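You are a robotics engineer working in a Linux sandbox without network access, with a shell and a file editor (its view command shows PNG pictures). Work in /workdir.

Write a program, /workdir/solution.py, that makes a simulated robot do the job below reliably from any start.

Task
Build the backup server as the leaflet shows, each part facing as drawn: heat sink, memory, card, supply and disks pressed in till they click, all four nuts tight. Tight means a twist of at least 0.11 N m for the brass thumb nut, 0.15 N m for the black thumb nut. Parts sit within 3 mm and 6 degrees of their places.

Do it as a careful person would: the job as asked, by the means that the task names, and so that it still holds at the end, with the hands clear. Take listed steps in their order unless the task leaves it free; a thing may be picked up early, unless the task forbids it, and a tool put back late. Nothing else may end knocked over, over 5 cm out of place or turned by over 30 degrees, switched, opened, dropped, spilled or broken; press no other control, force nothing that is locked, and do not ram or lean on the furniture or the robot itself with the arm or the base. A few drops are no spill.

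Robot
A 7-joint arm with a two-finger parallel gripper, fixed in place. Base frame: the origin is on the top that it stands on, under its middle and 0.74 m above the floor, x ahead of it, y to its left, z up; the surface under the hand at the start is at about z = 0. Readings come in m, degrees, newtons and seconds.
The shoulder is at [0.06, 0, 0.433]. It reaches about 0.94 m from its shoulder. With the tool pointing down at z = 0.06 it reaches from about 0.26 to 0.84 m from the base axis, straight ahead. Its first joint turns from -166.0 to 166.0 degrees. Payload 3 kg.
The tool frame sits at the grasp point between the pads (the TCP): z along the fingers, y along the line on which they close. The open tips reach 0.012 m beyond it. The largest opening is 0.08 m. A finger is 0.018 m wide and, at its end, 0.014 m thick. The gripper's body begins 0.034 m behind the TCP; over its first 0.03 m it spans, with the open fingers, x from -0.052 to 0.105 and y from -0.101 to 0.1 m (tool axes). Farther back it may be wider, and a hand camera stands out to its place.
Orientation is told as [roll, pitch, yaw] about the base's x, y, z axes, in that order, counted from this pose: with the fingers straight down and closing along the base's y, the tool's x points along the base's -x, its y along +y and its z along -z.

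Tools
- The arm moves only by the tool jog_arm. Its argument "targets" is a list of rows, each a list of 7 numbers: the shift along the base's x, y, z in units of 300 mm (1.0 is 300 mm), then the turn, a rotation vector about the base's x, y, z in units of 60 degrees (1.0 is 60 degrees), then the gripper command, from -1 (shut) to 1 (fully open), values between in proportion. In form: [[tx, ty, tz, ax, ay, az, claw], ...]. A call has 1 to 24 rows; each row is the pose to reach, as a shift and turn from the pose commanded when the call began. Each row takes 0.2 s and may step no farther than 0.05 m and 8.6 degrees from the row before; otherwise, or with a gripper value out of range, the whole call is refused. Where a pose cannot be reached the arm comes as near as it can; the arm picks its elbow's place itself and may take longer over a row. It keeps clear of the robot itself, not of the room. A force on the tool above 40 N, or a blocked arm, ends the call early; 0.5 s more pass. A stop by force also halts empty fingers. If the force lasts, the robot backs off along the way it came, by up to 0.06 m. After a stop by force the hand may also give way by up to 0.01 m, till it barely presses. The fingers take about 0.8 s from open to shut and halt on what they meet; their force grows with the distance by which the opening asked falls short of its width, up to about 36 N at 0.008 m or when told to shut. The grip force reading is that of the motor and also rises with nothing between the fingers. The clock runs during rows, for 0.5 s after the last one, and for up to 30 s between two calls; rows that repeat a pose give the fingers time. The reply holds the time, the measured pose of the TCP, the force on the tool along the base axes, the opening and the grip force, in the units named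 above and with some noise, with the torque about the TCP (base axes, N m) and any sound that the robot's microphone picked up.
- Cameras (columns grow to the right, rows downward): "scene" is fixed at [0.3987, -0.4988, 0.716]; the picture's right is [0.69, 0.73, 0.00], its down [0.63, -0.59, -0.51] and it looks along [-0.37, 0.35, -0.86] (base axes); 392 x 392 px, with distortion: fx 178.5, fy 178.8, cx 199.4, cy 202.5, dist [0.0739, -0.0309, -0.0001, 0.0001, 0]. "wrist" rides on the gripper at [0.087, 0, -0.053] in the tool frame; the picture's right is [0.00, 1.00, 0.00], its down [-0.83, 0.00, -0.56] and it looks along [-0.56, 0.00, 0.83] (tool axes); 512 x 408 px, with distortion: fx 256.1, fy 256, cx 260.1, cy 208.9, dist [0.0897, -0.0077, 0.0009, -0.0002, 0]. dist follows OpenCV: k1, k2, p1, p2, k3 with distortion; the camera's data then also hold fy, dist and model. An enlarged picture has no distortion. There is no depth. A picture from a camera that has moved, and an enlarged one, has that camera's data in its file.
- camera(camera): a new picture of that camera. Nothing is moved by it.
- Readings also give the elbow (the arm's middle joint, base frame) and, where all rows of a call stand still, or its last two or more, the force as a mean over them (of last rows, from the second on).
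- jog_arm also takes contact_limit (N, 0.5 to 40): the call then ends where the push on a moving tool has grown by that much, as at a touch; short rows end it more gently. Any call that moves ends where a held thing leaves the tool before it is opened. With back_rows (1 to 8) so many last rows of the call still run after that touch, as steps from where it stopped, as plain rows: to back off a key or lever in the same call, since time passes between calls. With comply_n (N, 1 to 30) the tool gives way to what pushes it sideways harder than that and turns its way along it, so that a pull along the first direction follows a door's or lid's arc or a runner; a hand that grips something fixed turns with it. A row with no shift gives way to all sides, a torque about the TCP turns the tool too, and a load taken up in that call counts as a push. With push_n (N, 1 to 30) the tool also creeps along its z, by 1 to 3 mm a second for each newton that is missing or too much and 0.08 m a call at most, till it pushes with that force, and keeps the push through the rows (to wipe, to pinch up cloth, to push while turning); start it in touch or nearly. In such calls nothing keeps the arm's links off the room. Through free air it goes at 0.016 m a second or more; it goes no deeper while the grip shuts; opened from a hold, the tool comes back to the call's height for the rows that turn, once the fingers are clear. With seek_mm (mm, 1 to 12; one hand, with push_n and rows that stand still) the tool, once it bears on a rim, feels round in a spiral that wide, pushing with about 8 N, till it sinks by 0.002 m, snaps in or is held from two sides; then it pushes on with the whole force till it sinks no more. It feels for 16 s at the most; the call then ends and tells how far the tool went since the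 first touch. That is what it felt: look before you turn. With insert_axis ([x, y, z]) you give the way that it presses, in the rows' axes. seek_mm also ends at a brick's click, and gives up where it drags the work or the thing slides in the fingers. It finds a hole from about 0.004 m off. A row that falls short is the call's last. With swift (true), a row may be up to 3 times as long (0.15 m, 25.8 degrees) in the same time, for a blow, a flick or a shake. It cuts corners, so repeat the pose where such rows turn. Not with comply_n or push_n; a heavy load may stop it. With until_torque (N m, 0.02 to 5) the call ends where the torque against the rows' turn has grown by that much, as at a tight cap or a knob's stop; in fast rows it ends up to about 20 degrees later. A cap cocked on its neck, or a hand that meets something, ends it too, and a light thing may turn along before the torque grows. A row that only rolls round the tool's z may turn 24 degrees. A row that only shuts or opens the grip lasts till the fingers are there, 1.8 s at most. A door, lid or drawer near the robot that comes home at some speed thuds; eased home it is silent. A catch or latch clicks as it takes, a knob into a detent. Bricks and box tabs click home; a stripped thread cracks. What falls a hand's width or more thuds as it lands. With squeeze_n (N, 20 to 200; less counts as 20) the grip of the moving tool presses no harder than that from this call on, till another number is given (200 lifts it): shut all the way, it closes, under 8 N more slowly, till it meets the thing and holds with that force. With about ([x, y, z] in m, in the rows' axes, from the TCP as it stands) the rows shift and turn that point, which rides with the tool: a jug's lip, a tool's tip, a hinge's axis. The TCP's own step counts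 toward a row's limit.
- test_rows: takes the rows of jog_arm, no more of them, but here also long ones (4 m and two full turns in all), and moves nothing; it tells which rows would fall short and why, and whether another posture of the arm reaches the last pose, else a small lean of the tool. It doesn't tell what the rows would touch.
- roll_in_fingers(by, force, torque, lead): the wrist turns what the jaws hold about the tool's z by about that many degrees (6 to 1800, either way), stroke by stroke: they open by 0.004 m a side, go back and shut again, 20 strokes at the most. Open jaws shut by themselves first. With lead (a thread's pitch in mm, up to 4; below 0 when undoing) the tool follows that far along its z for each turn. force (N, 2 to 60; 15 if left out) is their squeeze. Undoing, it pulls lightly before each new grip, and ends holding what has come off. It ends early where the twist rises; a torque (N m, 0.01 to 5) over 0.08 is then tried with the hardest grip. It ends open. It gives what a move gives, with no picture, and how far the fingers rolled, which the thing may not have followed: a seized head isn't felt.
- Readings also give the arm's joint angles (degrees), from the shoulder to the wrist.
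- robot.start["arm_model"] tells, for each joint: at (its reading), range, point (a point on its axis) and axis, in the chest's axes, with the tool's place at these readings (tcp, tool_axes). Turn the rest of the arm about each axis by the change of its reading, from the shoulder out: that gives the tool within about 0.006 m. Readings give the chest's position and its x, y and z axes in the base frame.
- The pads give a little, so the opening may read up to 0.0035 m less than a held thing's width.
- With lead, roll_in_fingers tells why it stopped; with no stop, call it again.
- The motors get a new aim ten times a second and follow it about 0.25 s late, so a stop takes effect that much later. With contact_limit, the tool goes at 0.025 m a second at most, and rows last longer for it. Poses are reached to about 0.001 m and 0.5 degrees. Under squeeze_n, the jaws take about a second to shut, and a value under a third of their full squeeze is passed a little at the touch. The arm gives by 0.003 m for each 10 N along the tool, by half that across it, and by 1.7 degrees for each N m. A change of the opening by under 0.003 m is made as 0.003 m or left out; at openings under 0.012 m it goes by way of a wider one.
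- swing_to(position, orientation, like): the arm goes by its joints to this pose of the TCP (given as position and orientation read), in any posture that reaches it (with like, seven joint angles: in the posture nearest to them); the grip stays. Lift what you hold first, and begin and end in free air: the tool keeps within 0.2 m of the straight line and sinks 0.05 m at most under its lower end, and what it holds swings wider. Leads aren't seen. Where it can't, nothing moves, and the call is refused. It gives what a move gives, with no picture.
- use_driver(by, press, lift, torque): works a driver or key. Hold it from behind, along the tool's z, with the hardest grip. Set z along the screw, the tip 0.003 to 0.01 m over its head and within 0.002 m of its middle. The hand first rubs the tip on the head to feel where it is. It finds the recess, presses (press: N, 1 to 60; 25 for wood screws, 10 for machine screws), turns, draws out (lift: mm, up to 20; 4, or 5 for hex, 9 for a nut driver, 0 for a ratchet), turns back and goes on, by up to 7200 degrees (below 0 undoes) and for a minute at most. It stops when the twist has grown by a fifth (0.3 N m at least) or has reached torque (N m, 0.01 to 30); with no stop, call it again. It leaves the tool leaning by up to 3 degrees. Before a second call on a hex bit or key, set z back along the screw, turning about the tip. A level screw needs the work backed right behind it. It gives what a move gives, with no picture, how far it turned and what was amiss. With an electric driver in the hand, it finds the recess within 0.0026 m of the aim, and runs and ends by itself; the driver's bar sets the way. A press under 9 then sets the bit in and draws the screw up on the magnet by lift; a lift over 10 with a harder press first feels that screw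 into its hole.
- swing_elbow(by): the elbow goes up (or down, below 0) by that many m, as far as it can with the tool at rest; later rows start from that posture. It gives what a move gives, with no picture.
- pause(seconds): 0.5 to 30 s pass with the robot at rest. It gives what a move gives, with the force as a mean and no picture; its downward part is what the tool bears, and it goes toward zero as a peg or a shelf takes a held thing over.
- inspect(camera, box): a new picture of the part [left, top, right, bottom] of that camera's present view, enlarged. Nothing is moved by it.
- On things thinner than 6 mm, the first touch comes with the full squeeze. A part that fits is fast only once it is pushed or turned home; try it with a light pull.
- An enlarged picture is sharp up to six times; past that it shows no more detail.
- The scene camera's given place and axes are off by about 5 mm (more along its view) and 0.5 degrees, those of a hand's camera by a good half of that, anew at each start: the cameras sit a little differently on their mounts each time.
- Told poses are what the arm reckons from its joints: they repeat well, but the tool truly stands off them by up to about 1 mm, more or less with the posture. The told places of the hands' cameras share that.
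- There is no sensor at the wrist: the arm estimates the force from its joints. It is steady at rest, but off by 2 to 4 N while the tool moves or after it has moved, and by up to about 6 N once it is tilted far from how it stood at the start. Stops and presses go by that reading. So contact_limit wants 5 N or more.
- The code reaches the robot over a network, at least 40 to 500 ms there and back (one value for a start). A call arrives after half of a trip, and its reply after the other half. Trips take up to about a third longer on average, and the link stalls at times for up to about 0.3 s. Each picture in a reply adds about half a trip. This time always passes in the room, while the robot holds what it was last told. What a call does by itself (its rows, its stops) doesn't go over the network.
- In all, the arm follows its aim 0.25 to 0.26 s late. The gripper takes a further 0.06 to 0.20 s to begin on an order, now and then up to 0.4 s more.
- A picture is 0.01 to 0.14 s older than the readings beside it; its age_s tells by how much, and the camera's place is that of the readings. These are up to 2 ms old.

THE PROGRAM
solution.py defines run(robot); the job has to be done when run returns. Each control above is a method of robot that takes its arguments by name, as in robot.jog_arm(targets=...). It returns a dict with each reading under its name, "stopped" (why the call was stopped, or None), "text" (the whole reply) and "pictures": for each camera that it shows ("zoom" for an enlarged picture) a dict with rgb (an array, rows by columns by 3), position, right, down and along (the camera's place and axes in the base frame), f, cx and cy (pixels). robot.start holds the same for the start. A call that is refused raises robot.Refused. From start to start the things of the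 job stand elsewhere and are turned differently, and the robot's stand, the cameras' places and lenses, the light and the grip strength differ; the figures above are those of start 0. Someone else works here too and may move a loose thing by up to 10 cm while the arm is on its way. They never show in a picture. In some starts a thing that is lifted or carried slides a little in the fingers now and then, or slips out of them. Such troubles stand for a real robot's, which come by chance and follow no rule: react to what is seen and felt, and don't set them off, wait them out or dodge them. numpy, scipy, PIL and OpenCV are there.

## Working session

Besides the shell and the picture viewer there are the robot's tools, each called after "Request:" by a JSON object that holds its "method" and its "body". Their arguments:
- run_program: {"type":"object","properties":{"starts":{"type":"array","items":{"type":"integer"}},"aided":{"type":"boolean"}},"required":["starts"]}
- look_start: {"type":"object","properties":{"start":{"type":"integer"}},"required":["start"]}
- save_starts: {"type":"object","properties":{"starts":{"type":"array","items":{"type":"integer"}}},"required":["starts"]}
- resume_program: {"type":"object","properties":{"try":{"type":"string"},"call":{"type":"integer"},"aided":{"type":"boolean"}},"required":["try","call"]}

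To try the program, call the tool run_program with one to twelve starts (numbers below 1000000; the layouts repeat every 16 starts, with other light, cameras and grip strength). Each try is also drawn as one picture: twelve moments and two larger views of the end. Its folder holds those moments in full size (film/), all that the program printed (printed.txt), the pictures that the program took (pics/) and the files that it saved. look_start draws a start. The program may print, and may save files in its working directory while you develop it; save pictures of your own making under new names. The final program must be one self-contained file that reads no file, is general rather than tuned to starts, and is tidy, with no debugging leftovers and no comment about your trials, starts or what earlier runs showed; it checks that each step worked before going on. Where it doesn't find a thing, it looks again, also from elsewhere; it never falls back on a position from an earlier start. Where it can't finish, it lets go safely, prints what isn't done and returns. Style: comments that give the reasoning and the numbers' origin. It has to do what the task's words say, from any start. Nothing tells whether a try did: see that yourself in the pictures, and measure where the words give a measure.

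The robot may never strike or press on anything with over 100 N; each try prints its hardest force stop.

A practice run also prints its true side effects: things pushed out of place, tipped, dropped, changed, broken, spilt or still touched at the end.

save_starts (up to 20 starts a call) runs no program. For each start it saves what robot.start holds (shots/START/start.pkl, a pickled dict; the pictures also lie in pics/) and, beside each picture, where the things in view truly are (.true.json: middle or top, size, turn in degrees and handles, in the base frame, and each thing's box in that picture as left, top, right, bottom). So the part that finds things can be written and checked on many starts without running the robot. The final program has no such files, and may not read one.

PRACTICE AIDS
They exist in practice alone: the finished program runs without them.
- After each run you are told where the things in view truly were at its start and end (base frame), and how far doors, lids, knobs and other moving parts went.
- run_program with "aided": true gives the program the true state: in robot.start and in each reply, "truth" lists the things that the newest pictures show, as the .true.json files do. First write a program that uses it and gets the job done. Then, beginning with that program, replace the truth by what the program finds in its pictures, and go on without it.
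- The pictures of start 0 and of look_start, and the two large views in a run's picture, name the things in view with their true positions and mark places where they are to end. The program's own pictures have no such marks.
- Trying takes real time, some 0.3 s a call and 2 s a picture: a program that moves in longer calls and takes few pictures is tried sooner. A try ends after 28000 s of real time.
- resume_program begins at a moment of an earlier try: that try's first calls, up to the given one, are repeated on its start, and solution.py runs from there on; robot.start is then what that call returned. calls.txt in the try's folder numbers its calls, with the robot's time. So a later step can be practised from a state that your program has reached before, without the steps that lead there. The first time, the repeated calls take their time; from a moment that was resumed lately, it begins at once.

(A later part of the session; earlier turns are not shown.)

```bash
cd /workdir && ls && cmp solution.py solution_043.txt && diff -r src src_043 && wc -l src/* && cat src/20_arm.py
```

```text
dev
pics
runs
shots
solution.py
solution_043.txt
src
src_033
src_034
src_036
src_038
src_039
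src_040
src_041
src_042
src_043
start0
   158 src/10_geometry.py
   464 src/20_arm.py
   529 src/30_vision.py
   169 src/40_parts.py
   494 src/45_scene.py
   565 src/50_handling.py
   348 src/60_building.py
    23 src/70_main.py
  2750 total
# ---------------------------------------------------------------------------------------------------------------------
# The arm: kinematics, clearance and motion
# ---------------------------------------------------------------------------------------------------------------------

# Link offsets and joint ranges as robot.start["arm_model"] gives them, reduced to the all-zero posture.
SHOULDER = np.array([0.06, 0, 0.433])
UPPER_ARM = np.array([0.0825, 0, 0.316])
FOREARM = np.array([-0.0825, 0, 0.384])
WRIST_TO_TCP = np.array([-0.088, 0, 0.207])
JOINT_RANGE = np.array([[-164, 164], [-99, 99], [-164, 164], [6, 174], [-164, 164], [-33, 179], [-209, 119]], float)
DOWN = np.diag([-1.0, 1, -1])  # the tool's axes at orientation [0, 0, 0]
FULL_OPENING = 0.08
OUT_OF_REACH = "out of reach"
TOUCH = 7  # N; the force reading wanders by up to 4 N while the arm moves

# Outlines, from the data sheet and pictures of the robot. Tool frame: palm (two steps), box on its back, camera,
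# camera strut and flange; then the handle and the cable plug.
HAND = Boxes.of([(-21, 21, -102, 102, -55, -34), (-29, 29, -103, 103, -100, -55), (-53, -20, -19, 19, -73, -34),
                 (74, 111, -15, 15, -80, -46), (25, 80, -6, 6, -97, -65), (-45, 45, -45, 45, -160, -100)])
FITTINGS = Boxes.of([(0, 75, -80, 0, -138, -102), (-35, 0, 0, 112, -118, -78)])
WRIST = Boxes.of([(-135, 50, -60, 60, -55, 55)])  # in the frame after joint 6
FOREARM_BULK = Boxes.of([(-55, 55, -60, 130, -200, 55), (-60, 60, -60, 60, -400, -200)])  # in the frame after joint 5
# The mounting plate overhangs the table; on it stand the foot and the column, here as balls (x, y, z, radius).
# The sizes include the berth that the arm itself gives them, as test_rows tells it.
PLATE = Boxes.of([(-300, 145, -130, 215, 64, 101)])
COLUMN = np.r_[[(45, 62, 163, 46), (66, 27, 166, 72), (71, 6, 165, 87), (66, 19, 127, 72), (66, 8, 185, 81)],
               np.linspace((60, 0, 240, 68), (60, 0, 500, 78), 11)] * MM
# A mast stands on the plate behind the column, and the arm does not keep clear of it by itself.
MAST = Boxes.of([(-205, -135, 135, 205, 100, 1000)])
# With the elbow folded, the wrist comes close to the shoulder's housing. Balls after joint 1, joint 5 and joint 6:
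HOUSING = np.array([(0, y, 0, 56) for y in (-74, -37, 0, 37, 74)] + [(0, 0, -z, 57) for z in range(40, 201, 40)]) * MM
FOREARM_BALLS = np.array([(0, 85, 0, 46), (0, 45, 0, 48), (0, 85, -60, 40), (0, 75, -120, 35), (0, 30, -200, 55)]) * MM
WRIST_BALLS = np.array([(0, 0, 0, 52), (-44, 0, 0, 48), (-88, 0, -40, 46), (-88, 0, 0, 46), (-88, 0, 60, 45)]) * MM
LINK_MARGIN = 0.016  # the arm stops when these come about this close
SWING_MARGIN = 0.028  # swing_to keeps this much farther off them than jog_arm does


def fingers(opening):
    """Pad and two steps of the slanted shank of each finger, in the tool frame."""
    half = opening / MM / 2
    steps = [(9, 0, 14, -9, 12), (9.5, 6, 22, -22, -9), (10.5, 14, 27, -34, -22)]
    return Boxes.of([(-x, x, side * (half + y0), side * (half + y1), z0, z1)
                     for side in (1, -1) for x, y0, y1, z0, z1 in steps])


def tool_turn(yaw, lean=0):
    """Tool axes for a yaw, leaning about the closing line; a positive lean raises the camera."""
    return rot(2, yaw) @ rot(1, lean) @ DOWN


def forward(q):
    """TCP, tool axes, wrist centre and the axes after joints 5 and 6, for an array of postures."""
    upper = rot(2, q[..., 0]) @ rot(1, q[..., 1]) @ rot(2, q[..., 2])
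    fore = upper @ rot(1, q[..., 3])
    wrist = SHOULDER + upper @ UPPER_ARM + fore @ FOREARM
    fifth = fore @ rot(2, q[..., 4])
    sixth = fifth @ rot(1, q[..., 5])
    return wrist + sixth @ WRIST_TO_TCP, sixth @ rot(2, q[..., 6]), wrist, fifth, sixth


def postures(pose, step=3.0):
    """All postures that reach a pose: joint 7 is swept, the rest follows in closed form."""
    q7 = np.arange(*JOINT_RANGE[6], step)
    sixth = pose.R @ rot(2, -q7)
    to_shoulder = SHOULDER - pose.t + sixth @ WRIST_TO_TCP
    a, b = norm(UPPER_ARM), norm(FOREARM)
    found = []
    with np.errstate(invalid="ignore"):
        q4 = np.degrees(np.arccos((norm(to_shoulder) ** 2 - a * a - b * b) / (2 * a * b))
                        + math.atan2(UPPER_ARM[0], UPPER_ARM[2]) - math.atan2(FOREARM[0], FOREARM[2]))
        from_fore = -(FOREARM + rot(1, -q4) @ UPPER_ARM)
        from_sixth = np.einsum("nji,nj->ni", sixth, to_shoulder)
        spread = np.arccos(from_fore[:, 2] / np.hypot(from_sixth[:, 0], from_sixth[:, 2]))
        for wrist_side in (1, -1):
            q6 = wrap(np.degrees(wrist_side * spread - np.arctan2(from_sixth[:, 0], from_sixth[:, 2])))
            v = np.einsum("nij,nj->ni", rot(1, q6), from_sixth)
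            q5 = wrap(np.degrees(np.arctan2(from_fore[:, 1], from_fore[:, 0]) - np.arctan2(v[:, 1], v[:, 0])))
            upper = sixth @ rot(1, -q6) @ rot(2, -q5) @ rot(1, -q4)
            for s in (1, -1):
                q1, q2, q3 = np.degrees([np.arctan2(s * upper[:, 1, 2], s * upper[:, 0, 2]),
                                         s * np.arccos(np.clip(upper[:, 2, 2], -1, 1)),
                                         np.arctan2(s * upper[:, 2, 1], -s * upper[:, 2, 0])])
                found.append(np.stack([q1, q2, q3, q4, q5, q6, q7], 1))
        found = np.concatenate(found)
        return found[joint_room(found) > 0.5]


def joint_room(q):
    return np.minimum(q - JOINT_RANGE[:, 0], JOINT_RANGE[:, 1] - q).min(-1)


def body_gaps(boxes, origins, turns):
    """Distance of tool-frame boxes from the robot's own plate, mast and column."""
    gaps = boxes.gaps(origins, turns, Boxes.join([PLATE, MAST]))
    local = np.einsum("nji,nkj->nki", turns, COLUMN[:, :3] - origins[:, None])
    local = np.einsum("mji,nkmj->nkmi", boxes.axes, local[:, :, None] - boxes.centres, optimize=True)
    return np.minimum(gaps, (norm(np.maximum(abs(local) - boxes.halves, 0)) - COLUMN[:, 3:]).min((1, 2)))


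def shoulder_gaps(q):
    """Distance of the forearm and the wrist from the shoulder's housing, for an array of postures."""
    _, _, wrist, fifth, sixth = forward(q)
    balls = np.concatenate([fifth @ FOREARM_BALLS[:, :3].T, sixth @ WRIST_BALLS[:, :3].T], 2)
    balls += (wrist - SHOULDER)[..., None]
    apart = norm((rot(2, -q[:, 0]) @ balls).transpose(0, 2, 1)[:, :, None] - HOUSING[:, :3])
    return (apart - np.r_[FOREARM_BALLS, WRIST_BALLS][:, 3:] - HOUSING[:, 3]).min((1, 2))


def mast_gaps(q):
    return FOREARM_BULK.gaps(*forward(q)[2:4], MAST)


def leeway(q):
    """How far (degrees) postures are from the joints' ends, or from the shoulder's housing at 3 mm a degree."""
    return np.minimum(joint_room(q), (shoulder_gaps(q) - LINK_MARGIN) / 0.003) if len(q) else np.zeros(0)


def stack(poses):
    return np.array([p.t for p in poses]), np.array([p.R for p in poses])


def line(first, last, spacing=0.01):
    count = 2 + int(max(norm(last.t - first.t) / spacing, norm(turn_between(first.R, last.R)) / 7))
    return [first.towards(last, share) for share in np.linspace(0, 1, count)]


class Clearance:
    """How much room the arm has among given obstacles, with a given opening and load (tool frame)."""

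    def __init__(self, obstacles, opening, load=None):
        self.obstacles, self.opening = obstacles, opening
        self.hand = Boxes.join([HAND, fingers(opening)] + ([] if load is None else [load]))
        self.moving = Boxes.join([self.hand, FITTINGS])

    def gaps(self, origins, turns):
        """For each pose of the tool, its distance from the things and from the robot's own body."""
        return self.moving.gaps(origins, turns, self.obstacles), body_gaps(self.hand, origins, turns)

    def to_things(self, poses):
        return self.moving.gaps(*stack(poses), self.obstacles).min()

    def to_body(self, poses):
        return body_gaps(self.hand, *stack(poses)).min()

    def are_open(self, things, body):
        """Whether a swing can begin or end at such distances."""
        return (things > 0.028) & (body > SWING_MARGIN + 0.004)

    def of_links(self, q):
        _, _, wrist, fifth, sixth = forward(q)
        return np.minimum.reduce([WRIST.gaps(wrist, sixth, self.obstacles), body_gaps(WRIST, wrist, sixth) + 0.01,
                                  FOREARM_BULK.gaps(wrist, fifth, self.obstacles), shoulder_gaps(q) - LINK_MARGIN])

    def allows(self, q, berth=0.012):
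        return (self.of_links(q) > berth) & (mast_gaps(q) > 0)

    def of_postures(self, q):
        things, body = self.gaps(*forward(q)[:2])
        return np.minimum.reduce([things, self.of_links(q), 4 * (body - SWING_MARGIN) + 0.01])

    def joint_room(self, poses):
        """How far (degrees) the joints stay from their ends along these poses, in the best posture that is clear."""
        choices, room = posture_choices(poses, np.zeros(7))
        return room[self.allows(choices)].max(initial=0) if len(choices) else 0

    def ways_out(self, poses):
        """Ways from the first pose to open air, shortest first: straight up, then level, outwards or sideways."""
        tool = poses[0]
        headings = rot(2, [0, 45, -45, 90, -90]) @ unit((tool.t - SHOULDER) * [1, 1, 0])
        shifts = (np.arange(0, 0.23, 0.01)[:, None, None, None] * Z
                  + headings[:, None] * np.arange(0, 0.12, 0.01)[:, None])
        origins = tool.t + shifts.reshape(-1, 3)
        things, body = np.reshape(self.gaps(origins, np.tile(tool.R, (len(origins), 1, 1))), (2, *shifts.shape[:3]))
        clear = ((np.minimum.accumulate(body[:, :1, :1]) > min(body[0, 0, 0], 0) - 0.002) & self.are_open(things, body)
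                 & (np.minimum.accumulate(things, 2) > 0.011) & (np.minimum.accumulate(body, 2) > 0))
        shifts = sorted(shifts[clear], key=lambda shift: shift[2] + 1.3 * norm(shift[:2]) - 0.2 * shift @ headings[0])
        while shifts:
            way = [tool.shifted(shifts[0] * Z), tool.shifted(shifts[0])]
            if self.joint_room(way[::-1] + poses) > 2:
                yield way
            shifts = [shift for shift in shifts if norm(shift - shifts[0]) > 0.018]

    def ways_off(self, tool):
        """The ends of straight ways outwards from the robot's foot that draw away from things, longest first."""
        outwards = unit((tool.t - SHOULDER) * [1, 1, 0])
        for reach, turn, lift in itertools.product((0.1, 0.06, 0.03), (0, 35, -35, 70, -70),
                                                   (0.04, 0, 0.08, 0.13, -0.03)):
            way = line(tool, tool.shifted(reach * rot(2, turn) @ outwards + lift * Z), 0.005)
            things = self.gaps(*stack(way))[0]
            if (things > np.minimum(things[0] + 0.3 * norm(stack(way)[0] - tool.t), 0.008) - 0.003).all():
                yield way[-1]


def posture_choices(poses, near):
    """Postures for the first pose, best first, from which the following poses can be reached in the same manner."""
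    start = postures(poses[0])
    room = leeway(start)
    for pose in poses[1:]:
        later = postures(pose)
        if not len(start) or not len(later):
            return start[:0], room[:0]
        # Joints 1 and 3 trade off freely while the upper arm is upright, so the wrist and elbow tell the manner.
        change = abs(start[:, None, 3:] - later[None, :, 3:]).max(2)
        change = np.maximum(change, abs(start[:, None, :3] - later[None, :, :3]).max(2) / 3)
        room = np.minimum(room, np.where(change < 35, leeway(later)[None] - change / 20, -1).max(1))
    cost = (-12 * np.minimum(room, 12) + 0.25 * abs(start - near).max(1) + 2 * np.maximum(abs(start[:, 1]) - 50, 0)
            + 0.3 * abs(start[:, 2]))
    order = np.argsort(cost)
    order = order[room[order] > 0]
    return start[order], room[order]


def joint_line(first, last, spacing=2.5):
    return np.linspace(first, last, 2 + int(abs(last - first).max() / spacing))


def plan_path(start, goal, clearance, random):
    """Corner postures of a clear path in joint space, or None. Low paths with a wide berth are tried first."""
    ends = np.array([start, goal])
    end_tcp, end_turns = forward(ends)[:2]
    end_gaps = clearance.of_postures(ends)
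    if end_gaps.min() < 0.002:
        return None
    least_down = min(0.7, -end_turns[:, 2, 2].max() - 0.1)  # the tool stays within 45 degrees of pointing down
    least_to_mast = min(0, mast_gaps(ends).min() - 0.002)

    def clear(q, berth):
        tcp, turns = forward(q)[:2]
        if tcp[:, 2].max() > end_tcp[:, 2].max() + headroom or mast_gaps(q).min() < least_to_mast:
            return False
        # An end may itself lie closer to something; the berth asked for grows with the distance from it.
        wanted = np.clip((end_gaps - 0.002 + 0.15 * norm(tcp[:, None] - end_tcp)).min(1), 0.002, berth)
        return (-turns[:, 2, 2]).min() > least_down and (clearance.of_postures(q) >= wanted).all()

    def free(a, b, berth):
        q = joint_line(a, b)
        return clear(q[::4], berth) and clear(q, berth)

    def sample():
        q = start + (goal - start) * random.uniform(-0.1, 1.1)
        q += random.normal(0, 1, 7) * [15, 12, 15, 10, 20, 15, 25] * random.uniform(0.3, 2) - [0, 8, 0, 4, 0, 0, 0]
        return np.clip(q, JOINT_RANGE[:, 0] + 3, JOINT_RANGE[:, 1] - 3)

    for berth, headroom, rounds in ((0.03, 0.1, 120), (0.02, 0.14, 200), (0.018, 0.3, 200), (0.010, 1, 400)):
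        if free(start, goal, berth):
            return [goal]
        trees = [[start]], [[goal]]  # each entry is the path from that end to a node
        for _ in range(rounds):
            q = sample()
            if not clear(q[None], berth):
                continue
            links = []
            for tree in trees:
                nearest = sorted(tree, key=lambda path: norm(path[-1] - q) + 10 * len(path))[:2]
                links.append(next((path for path in nearest if free(path[-1], q, berth)), None))
                if links[-1]:
                    tree.append(links[-1] + [q])
            if all(links):
                path, corners = links[0] + [q] + links[1][::-1], []
                while len(path) > 1:
                    skip = next(i for i in range(len(path) - 1, 0, -1) if i == 1 or free(path[0], path[i], berth))
                    path = path[skip:]
                    corners.append(path[0])
                return corners
    return None


def routes(first, last):
    """Ways for the tool round the robot from one pose to another: ever higher and wider, and turning either way."""
    offsets = [pose.t - SHOULDER for pose in (first, last)]
    bearings, radii = np.array([(math.degrees(math.atan2(v[1], v[0])), norm(v[:2])) for v in offsets]).T
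    short = wrap(Pose(R=last.R @ first.R.T).yaw)
    for lift, bulge in sorted(itertools.product((0, 0.03, 0.07, 0.12), (0, 0.04, 0.09)), key=sum):
        level = max(first.t[2], last.t[2]) + lift
        for turn in (short, short - math.copysign(360, short)):
            lean = turn_between(first.R, rot(2, -turn) @ last.R)
            yield turn, [Pose(SHOULDER * X + level * Z + rot(2, np.interp(s, (0, 1), bearings)) @ X
                              * (np.interp(s, (0, 1), radii) + bulge * math.sin(math.pi * s)),
                              rot(2, s * turn) @ turn_by(s * lean) @ first.R) for s in np.linspace(0, 1, 9)] + [last]


def through(corners, spacing):
    """Poses along the straight lines between corners, less the first."""
    return [pose for a, b in zip(corners, corners[1:]) for pose in line(a, b, spacing)[1:]]


class Arm:
    """The robot's controls, with the commanded pose kept track of."""

    def __init__(self, robot):
        self.robot = robot
        self.random = np.random.default_rng(0)
        self.opening = FULL_OPENING  # as commanded
        self.heard = ""
        self.has_lost_load = False
        self.note(robot.start)
        self.aim = self.pose

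    def note(self, reply):
        self.reply = reply
        self.pose = Pose(reply["position"],
                         Rotation.from_euler("xyz", reply["orientation"], degrees=True).as_matrix() @ DOWN)
        self.q = np.array(reply["joint angles"])
        self.width = reply["width"]
        self.force = np.array(reply.get("mean force", reply["ft_force"]))
        self.heard += "".join(re.findall("heard:.*", reply["text"]))
        if "left the tool" in (reply.get("stopped") or ""):
            self.aim, self.has_lost_load = self.pose, True
            raise Trouble("the part slipped out of the fingers")
        return reply

    @property
    def has_clicked(self):
        """A catch takes with a snap and comes undone with a pop."""
        return self.heard.rfind("snap") > self.heard.rfind("pop")

    def rows(self, poses, openings=None):
        return [[*map(float, (p.t - self.aim.t) / 0.3), *map(float, turn_between(self.aim.R, p.R) / 60),
                 float(2 * opening / FULL_OPENING - 1)]
                for p, opening in zip(poses, openings or itertools.repeat(self.opening))]

    def run_rows(self, poses, openings=None, **options):
        """One jog_arm call through these poses; returns why it stopped early, or None."""
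        reply = self.robot.jog_arm(targets=self.rows(poses, openings), **options)
        self.opening = openings[-1] if openings else self.opening
        self.note(reply)
        stopped = reply["stopped"] or (OUT_OF_REACH if OUT_OF_REACH in reply["text"] else None)
        self.aim = self.pose if stopped or "push_n" in options else poses[-1]
        return stopped

    def follow(self, corners, step=0.02, **options):
        """Goes along straight lines; returns why it stopped early, or None."""
        poses = through([self.aim] + list(corners), step) + [corners[-1]]
        for first in range(0, len(poses), 24):
            stopped = self.run_rows(poses[first:first + 24], **options)
            if stopped:
                return stopped
        return None

    def shift(self, by, **options):
        return self.follow([self.aim.shifted(by)], **options)

    def go(self, *corners, step=0.02):
        """Moves through free air, where any stop is trouble."""
        stopped = self.follow(corners, step)
        if stopped:
            raise Hindered("the arm stopped on its way: " + stopped)

    def settle(self, goal, point=0 * Z):
        """Goes to a nearby pose, with a point of the tool's frame right on its place.

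        The joints stick and slip, so the arm stops up to 1 mm off its aim; but its readings tell by how much.
        """
        aim = goal
        for gain in (0.7, 0.5, 0.5, 0.4, 0.4, 0.4):
            self.go(aim, step=0.008)
            miss = goal @ point - self.pose @ point
            LOG("    settle", miss / MM, turn_between(self.pose.R, goal.R))
            if norm(miss[:2]) < 0.55 * MM and abs(miss[2]) < 1 * MM:
                break
            aim = aim.shifted(gain * miss)

    def can_follow(self, corners):
        return "fall short" not in self.robot.test_rows(targets=self.rows(corners))["text"]

    def can_reach(self, pose, opening):
        """Whether, by the arm's own reckoning, some posture reaches this pose clear of the robot itself."""
        text = self.robot.test_rows(targets=self.rows([pose], [opening]))["text"]
        return "fall short" not in text or "another posture" in text

    def set_opening(self, opening):
        self.opening = opening
        # Letting go of a part that has latched can jolt the arm into a stop, which also halts the fingers.
        if self.run_rows([self.aim] * 2) and opening:
            self.run_rows([self.aim] * 2)

    def swing(self, goal_q):
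        """Follows the straight line in joint space, in stretches short enough for swing_to to take them directly."""
        q, stretch = joint_line(self.q, goal_q)[1:], 12
        while len(q):
            end = q[:stretch][-1]
            tcp, turn = forward(end)[:2]
            orientation = Rotation.from_matrix(turn @ DOWN).as_euler("xyz", degrees=True)
            try:
                reply = self.note(self.robot.swing_to(position=tcp.tolist(), orientation=orientation.tolist(),
                                                      like=end.tolist()))
            except self.robot.Refused:
                if stretch == 1:
                    return False
                stretch //= 2
                continue
            self.aim = self.pose if reply["stopped"] else Pose(tcp, turn)
            if reply["stopped"]:
                raise Hindered("the arm stopped on its way: " + reply["stopped"])
            q = q[stretch:]
        return True

    def is_well_placed(self, poses, clearance):
        """Whether the present posture, carried on through these poses, keeps the links clear."""
        q = self.q[None]
        for options in map(postures, poses):
            if not len(options):
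                return False
            q = options[np.argmin(abs(options - q) @ [0.3, 0.3, 0.3, 0.3, 1, 0.3, 1])][None]
            if shoulder_gaps(q)[0] < min(0.04, shoulder_gaps(options).max() - 0.015):
                return False
        return clearance.allows(q, 0.008)[0] and joint_room(self.q) > 0.5

    def unfold(self, clearance):
        """Close to its foot the folded arm may be unable to rise or to turn, so it reaches out. Returns if it did."""
        is_folded = norm((self.aim.t - SHOULDER)[:2]) < 0.36 or leeway(self.q[None])[0] < 2
        end = next((end for end in clearance.ways_off(self.aim) if self.can_follow([end])), None) if is_folded else None
        LOG("unfold", self.aim.t / MM, end and end.t / MM)
        return end is not None and not self.follow([end], 0.005, contact_limit=2 * TOUCH)

    def rise(self, clearance):
        """Gets the hand into open air, or at least up as far as it goes."""
        for attempt in range(4):
            if clearance.are_open(*clearance.gaps(*stack([self.aim])))[0]:
                return
            for way in itertools.islice(clearance.ways_out([self.aim]), 15):
                if self.can_follow(way) and not self.follow(way):
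                    return
            if not attempt:  # short of the end of its reach, where the folded arm would jam
                lifts = (up for up in (0.04, 0.025, 0.01) if self.can_follow([self.aim.shifted((up + 0.012) * Z)]))
                self.shift(next(lifts, 0) * Z, step=0.01)
            elif not self.unfold(clearance):
                return

    def travel(self, poses, clearance):
        """Goes to the first pose through free air, in a posture that can go on through the others, if it can."""
        return self.cross_over(poses, clearance) or self.unfold(clearance) and self.cross_over(poses, clearance)

    def cross_over(self, poses, clearance):
        self.rise(clearance)
        berth = np.clip(clearance.to_things([self.aim, poses[0]]) - 0.002, 0.003, 0.025)
        failed = []
        for turn, route in routes(self.aim, poses[0]):
            way = through([self.aim] + route, 0.02)
            if failed.count(turn) < 3 and clearance.to_things(way) > berth and clearance.to_body(way) > 0.008:
                if self.can_follow(route + poses[1:]):
                    stopped = self.follow(route, 0.04)
                    if stopped not in (None, OUT_OF_REACH):
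                        raise Hindered("the arm stopped on its way: " + stopped)
                    if not stopped and self.is_well_placed(poses, clearance) and self.can_follow(poses):
                        return True
                    break
                failed.append(turn)
        # The arm does not get there in its present manner, so it changes its posture on the way.
        LOG("swing", self.q.round(), len(failed))
        choices = posture_choices(poses, self.q)[0]
        if len(choices):
            choices = choices[clearance.allows(choices)]
        for _ in range(4):
            if not len(choices):
                break
            goal = choices[0]
            choices = choices[abs(choices - goal)[:, 4:].max(1) > 12]
            corners = plan_path(self.q, goal, clearance, self.random)
            if corners and all(self.swing(corner) for corner in corners) and self.can_follow(poses):
                return True
        return False
```

```bash
cd /workdir && cat dev/swings.py && cat dev/t_plan.py && cat dev/tidy.py && cat dev/mk.sh
```

```text
import glob,re,sys,numpy as np
def swings(pattern):
    for f in sorted(glob.glob(f'/workdir/runs/{pattern}/trace.txt')):
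        prev=None; seq=[]; view=None
        for l in open(f):
            if re.match(r'\d+ v\d+',l): view=l.split()[1]
            m=re.match(r'(\d+) (\w+) .*? t [\d.]+ \[(.*?)\].* w ([\d.]+) ([\d.-]+) q \[(.*?)\]',l)
            if not m: continue
            r=dict(call=int(m[1]),p=np.array(m[3].split(),float),w=float(m[4]),F=float(m[5]),q=np.array(m[6].split(),float),view=view)
            if m[2]=='swing_to': seq=(seq or [prev])+[r]
            else:
                if seq: yield f.split('/')[-2],seq
                seq=[]
            prev=r
if __name__=='__main__':
    n=0
    for run,seq in swings(sys.argv[1]):
        if seq[0]['F']>15 and seq[0]['w']>0.002:
            P=np.array([r['p'] for r in seq]); a,b=P[0,:2],P[-1,:2]; s=np.clip((P[:,:2]-a)@(b-a)/((b-a)@(b-a)+1),0,1); d=np.linalg.norm(P[:,:2]-a-s[:,None]*(b-a),axis=1); n+=1
            if d.max()>110: print(run,seq[0]['call'],len(seq),'w',seq[0]['w'],P[0].round(),P[-1].round(),'stray',round(d.max()),P[d.argmax()].round(),'zmax',round(P[:,2].max()))
    print(n)
exec(open('/workdir/dev/lib.py').read())
# usage: t_plan.py run checkpoint : plans all grips offline
s=load_state(sys.argv[1],sys.argv[2]); b=Builder(s); FakeArm.can_reach=lambda *a:True; b.bench=next(t.pose for t in s.things if t.kind is BOARD)
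if len(sys.argv)>3:
    d=np.array([float(sys.argv[3]),0,0])*MM; s.chassis.pose=s.chassis.pose.shifted(d); s.leaflet.pose=s.leaflet.pose.shifted(d)
for step in leaflet_steps():
    loose=s.loose(step.kind)
    if not loose: print('missing',step.kind.name); continue
    t=min(loose,key=lambda t:t.pose.tilt); t0=time.time()
    if t.pose.tilt>30: t.pose=b.bench
    c=b.choose(t,b.grips[step.kind],alike(step.kind,b.seat(step)),step.entry)
    if not c: print('NO GRIP',step.kind.name)
    t.pose=b.seat(step); t.fitted=True
    if step.kind in PITCH:
        try: t.pose=t.pose.shifted(step.slack*Z); b.turning_grip(t,step.slack,Clearance(s.obstacles(t),b.grips[t.kind][0].opening(7*MM)))
        except Trouble as e: print(e)
    if time.time()-t0>2: print('   t',time.time()-t0)
"""Builds the final solution.py from src/: the same code, less the LOG statements."""
import ast, glob, re
text = "".join(open(f).read().rstrip("\n") + "\n\n\n" for f in sorted(glob.glob("/workdir/src/*.py")))
drop = set()
for node in ast.walk(ast.parse(text)):
    if isinstance(node, ast.Expr) and isinstance(node.value, ast.Call) and getattr(node.value.func, "id", "") == "LOG":
        drop |= set(range(node.lineno, node.end_lineno + 1))
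text = "\n".join(line.rstrip() for i, line in enumerate(text.split("\n"), 1) if i not in drop).rstrip("\n") + "\n"
text = re.sub(r"\n{4,}", "\n\n\n", text)
compile(text, "solution.py", "exec")
assert "LOG" not in text and "_calls" not in text and "view.name" not in text
open("/workdir/solution.py", "w").write(text)
print(text.count("\n"), "lines;", sum(len(line) > 120 for line in text.split("\n")), "too long")
#!/bin/bash
# usage: mk.sh program.py [run folder] [checkpoint] ; builds a development solution.py
cd /workdir; cat src/*.py dev/debug.py > solution.py
if [ -n "$2" ]; then echo "STATE = $(cat runs/$2/cp_$3.txt)" >> solution.py; grep -o "'calls': [0-9]*" runs/$2/cp_$3.txt; else echo "STATE = None" >> solution.py; fi
cat $1 >> solution.py; (cd /tmp; python3 /workdir/solution.py) && echo built
```

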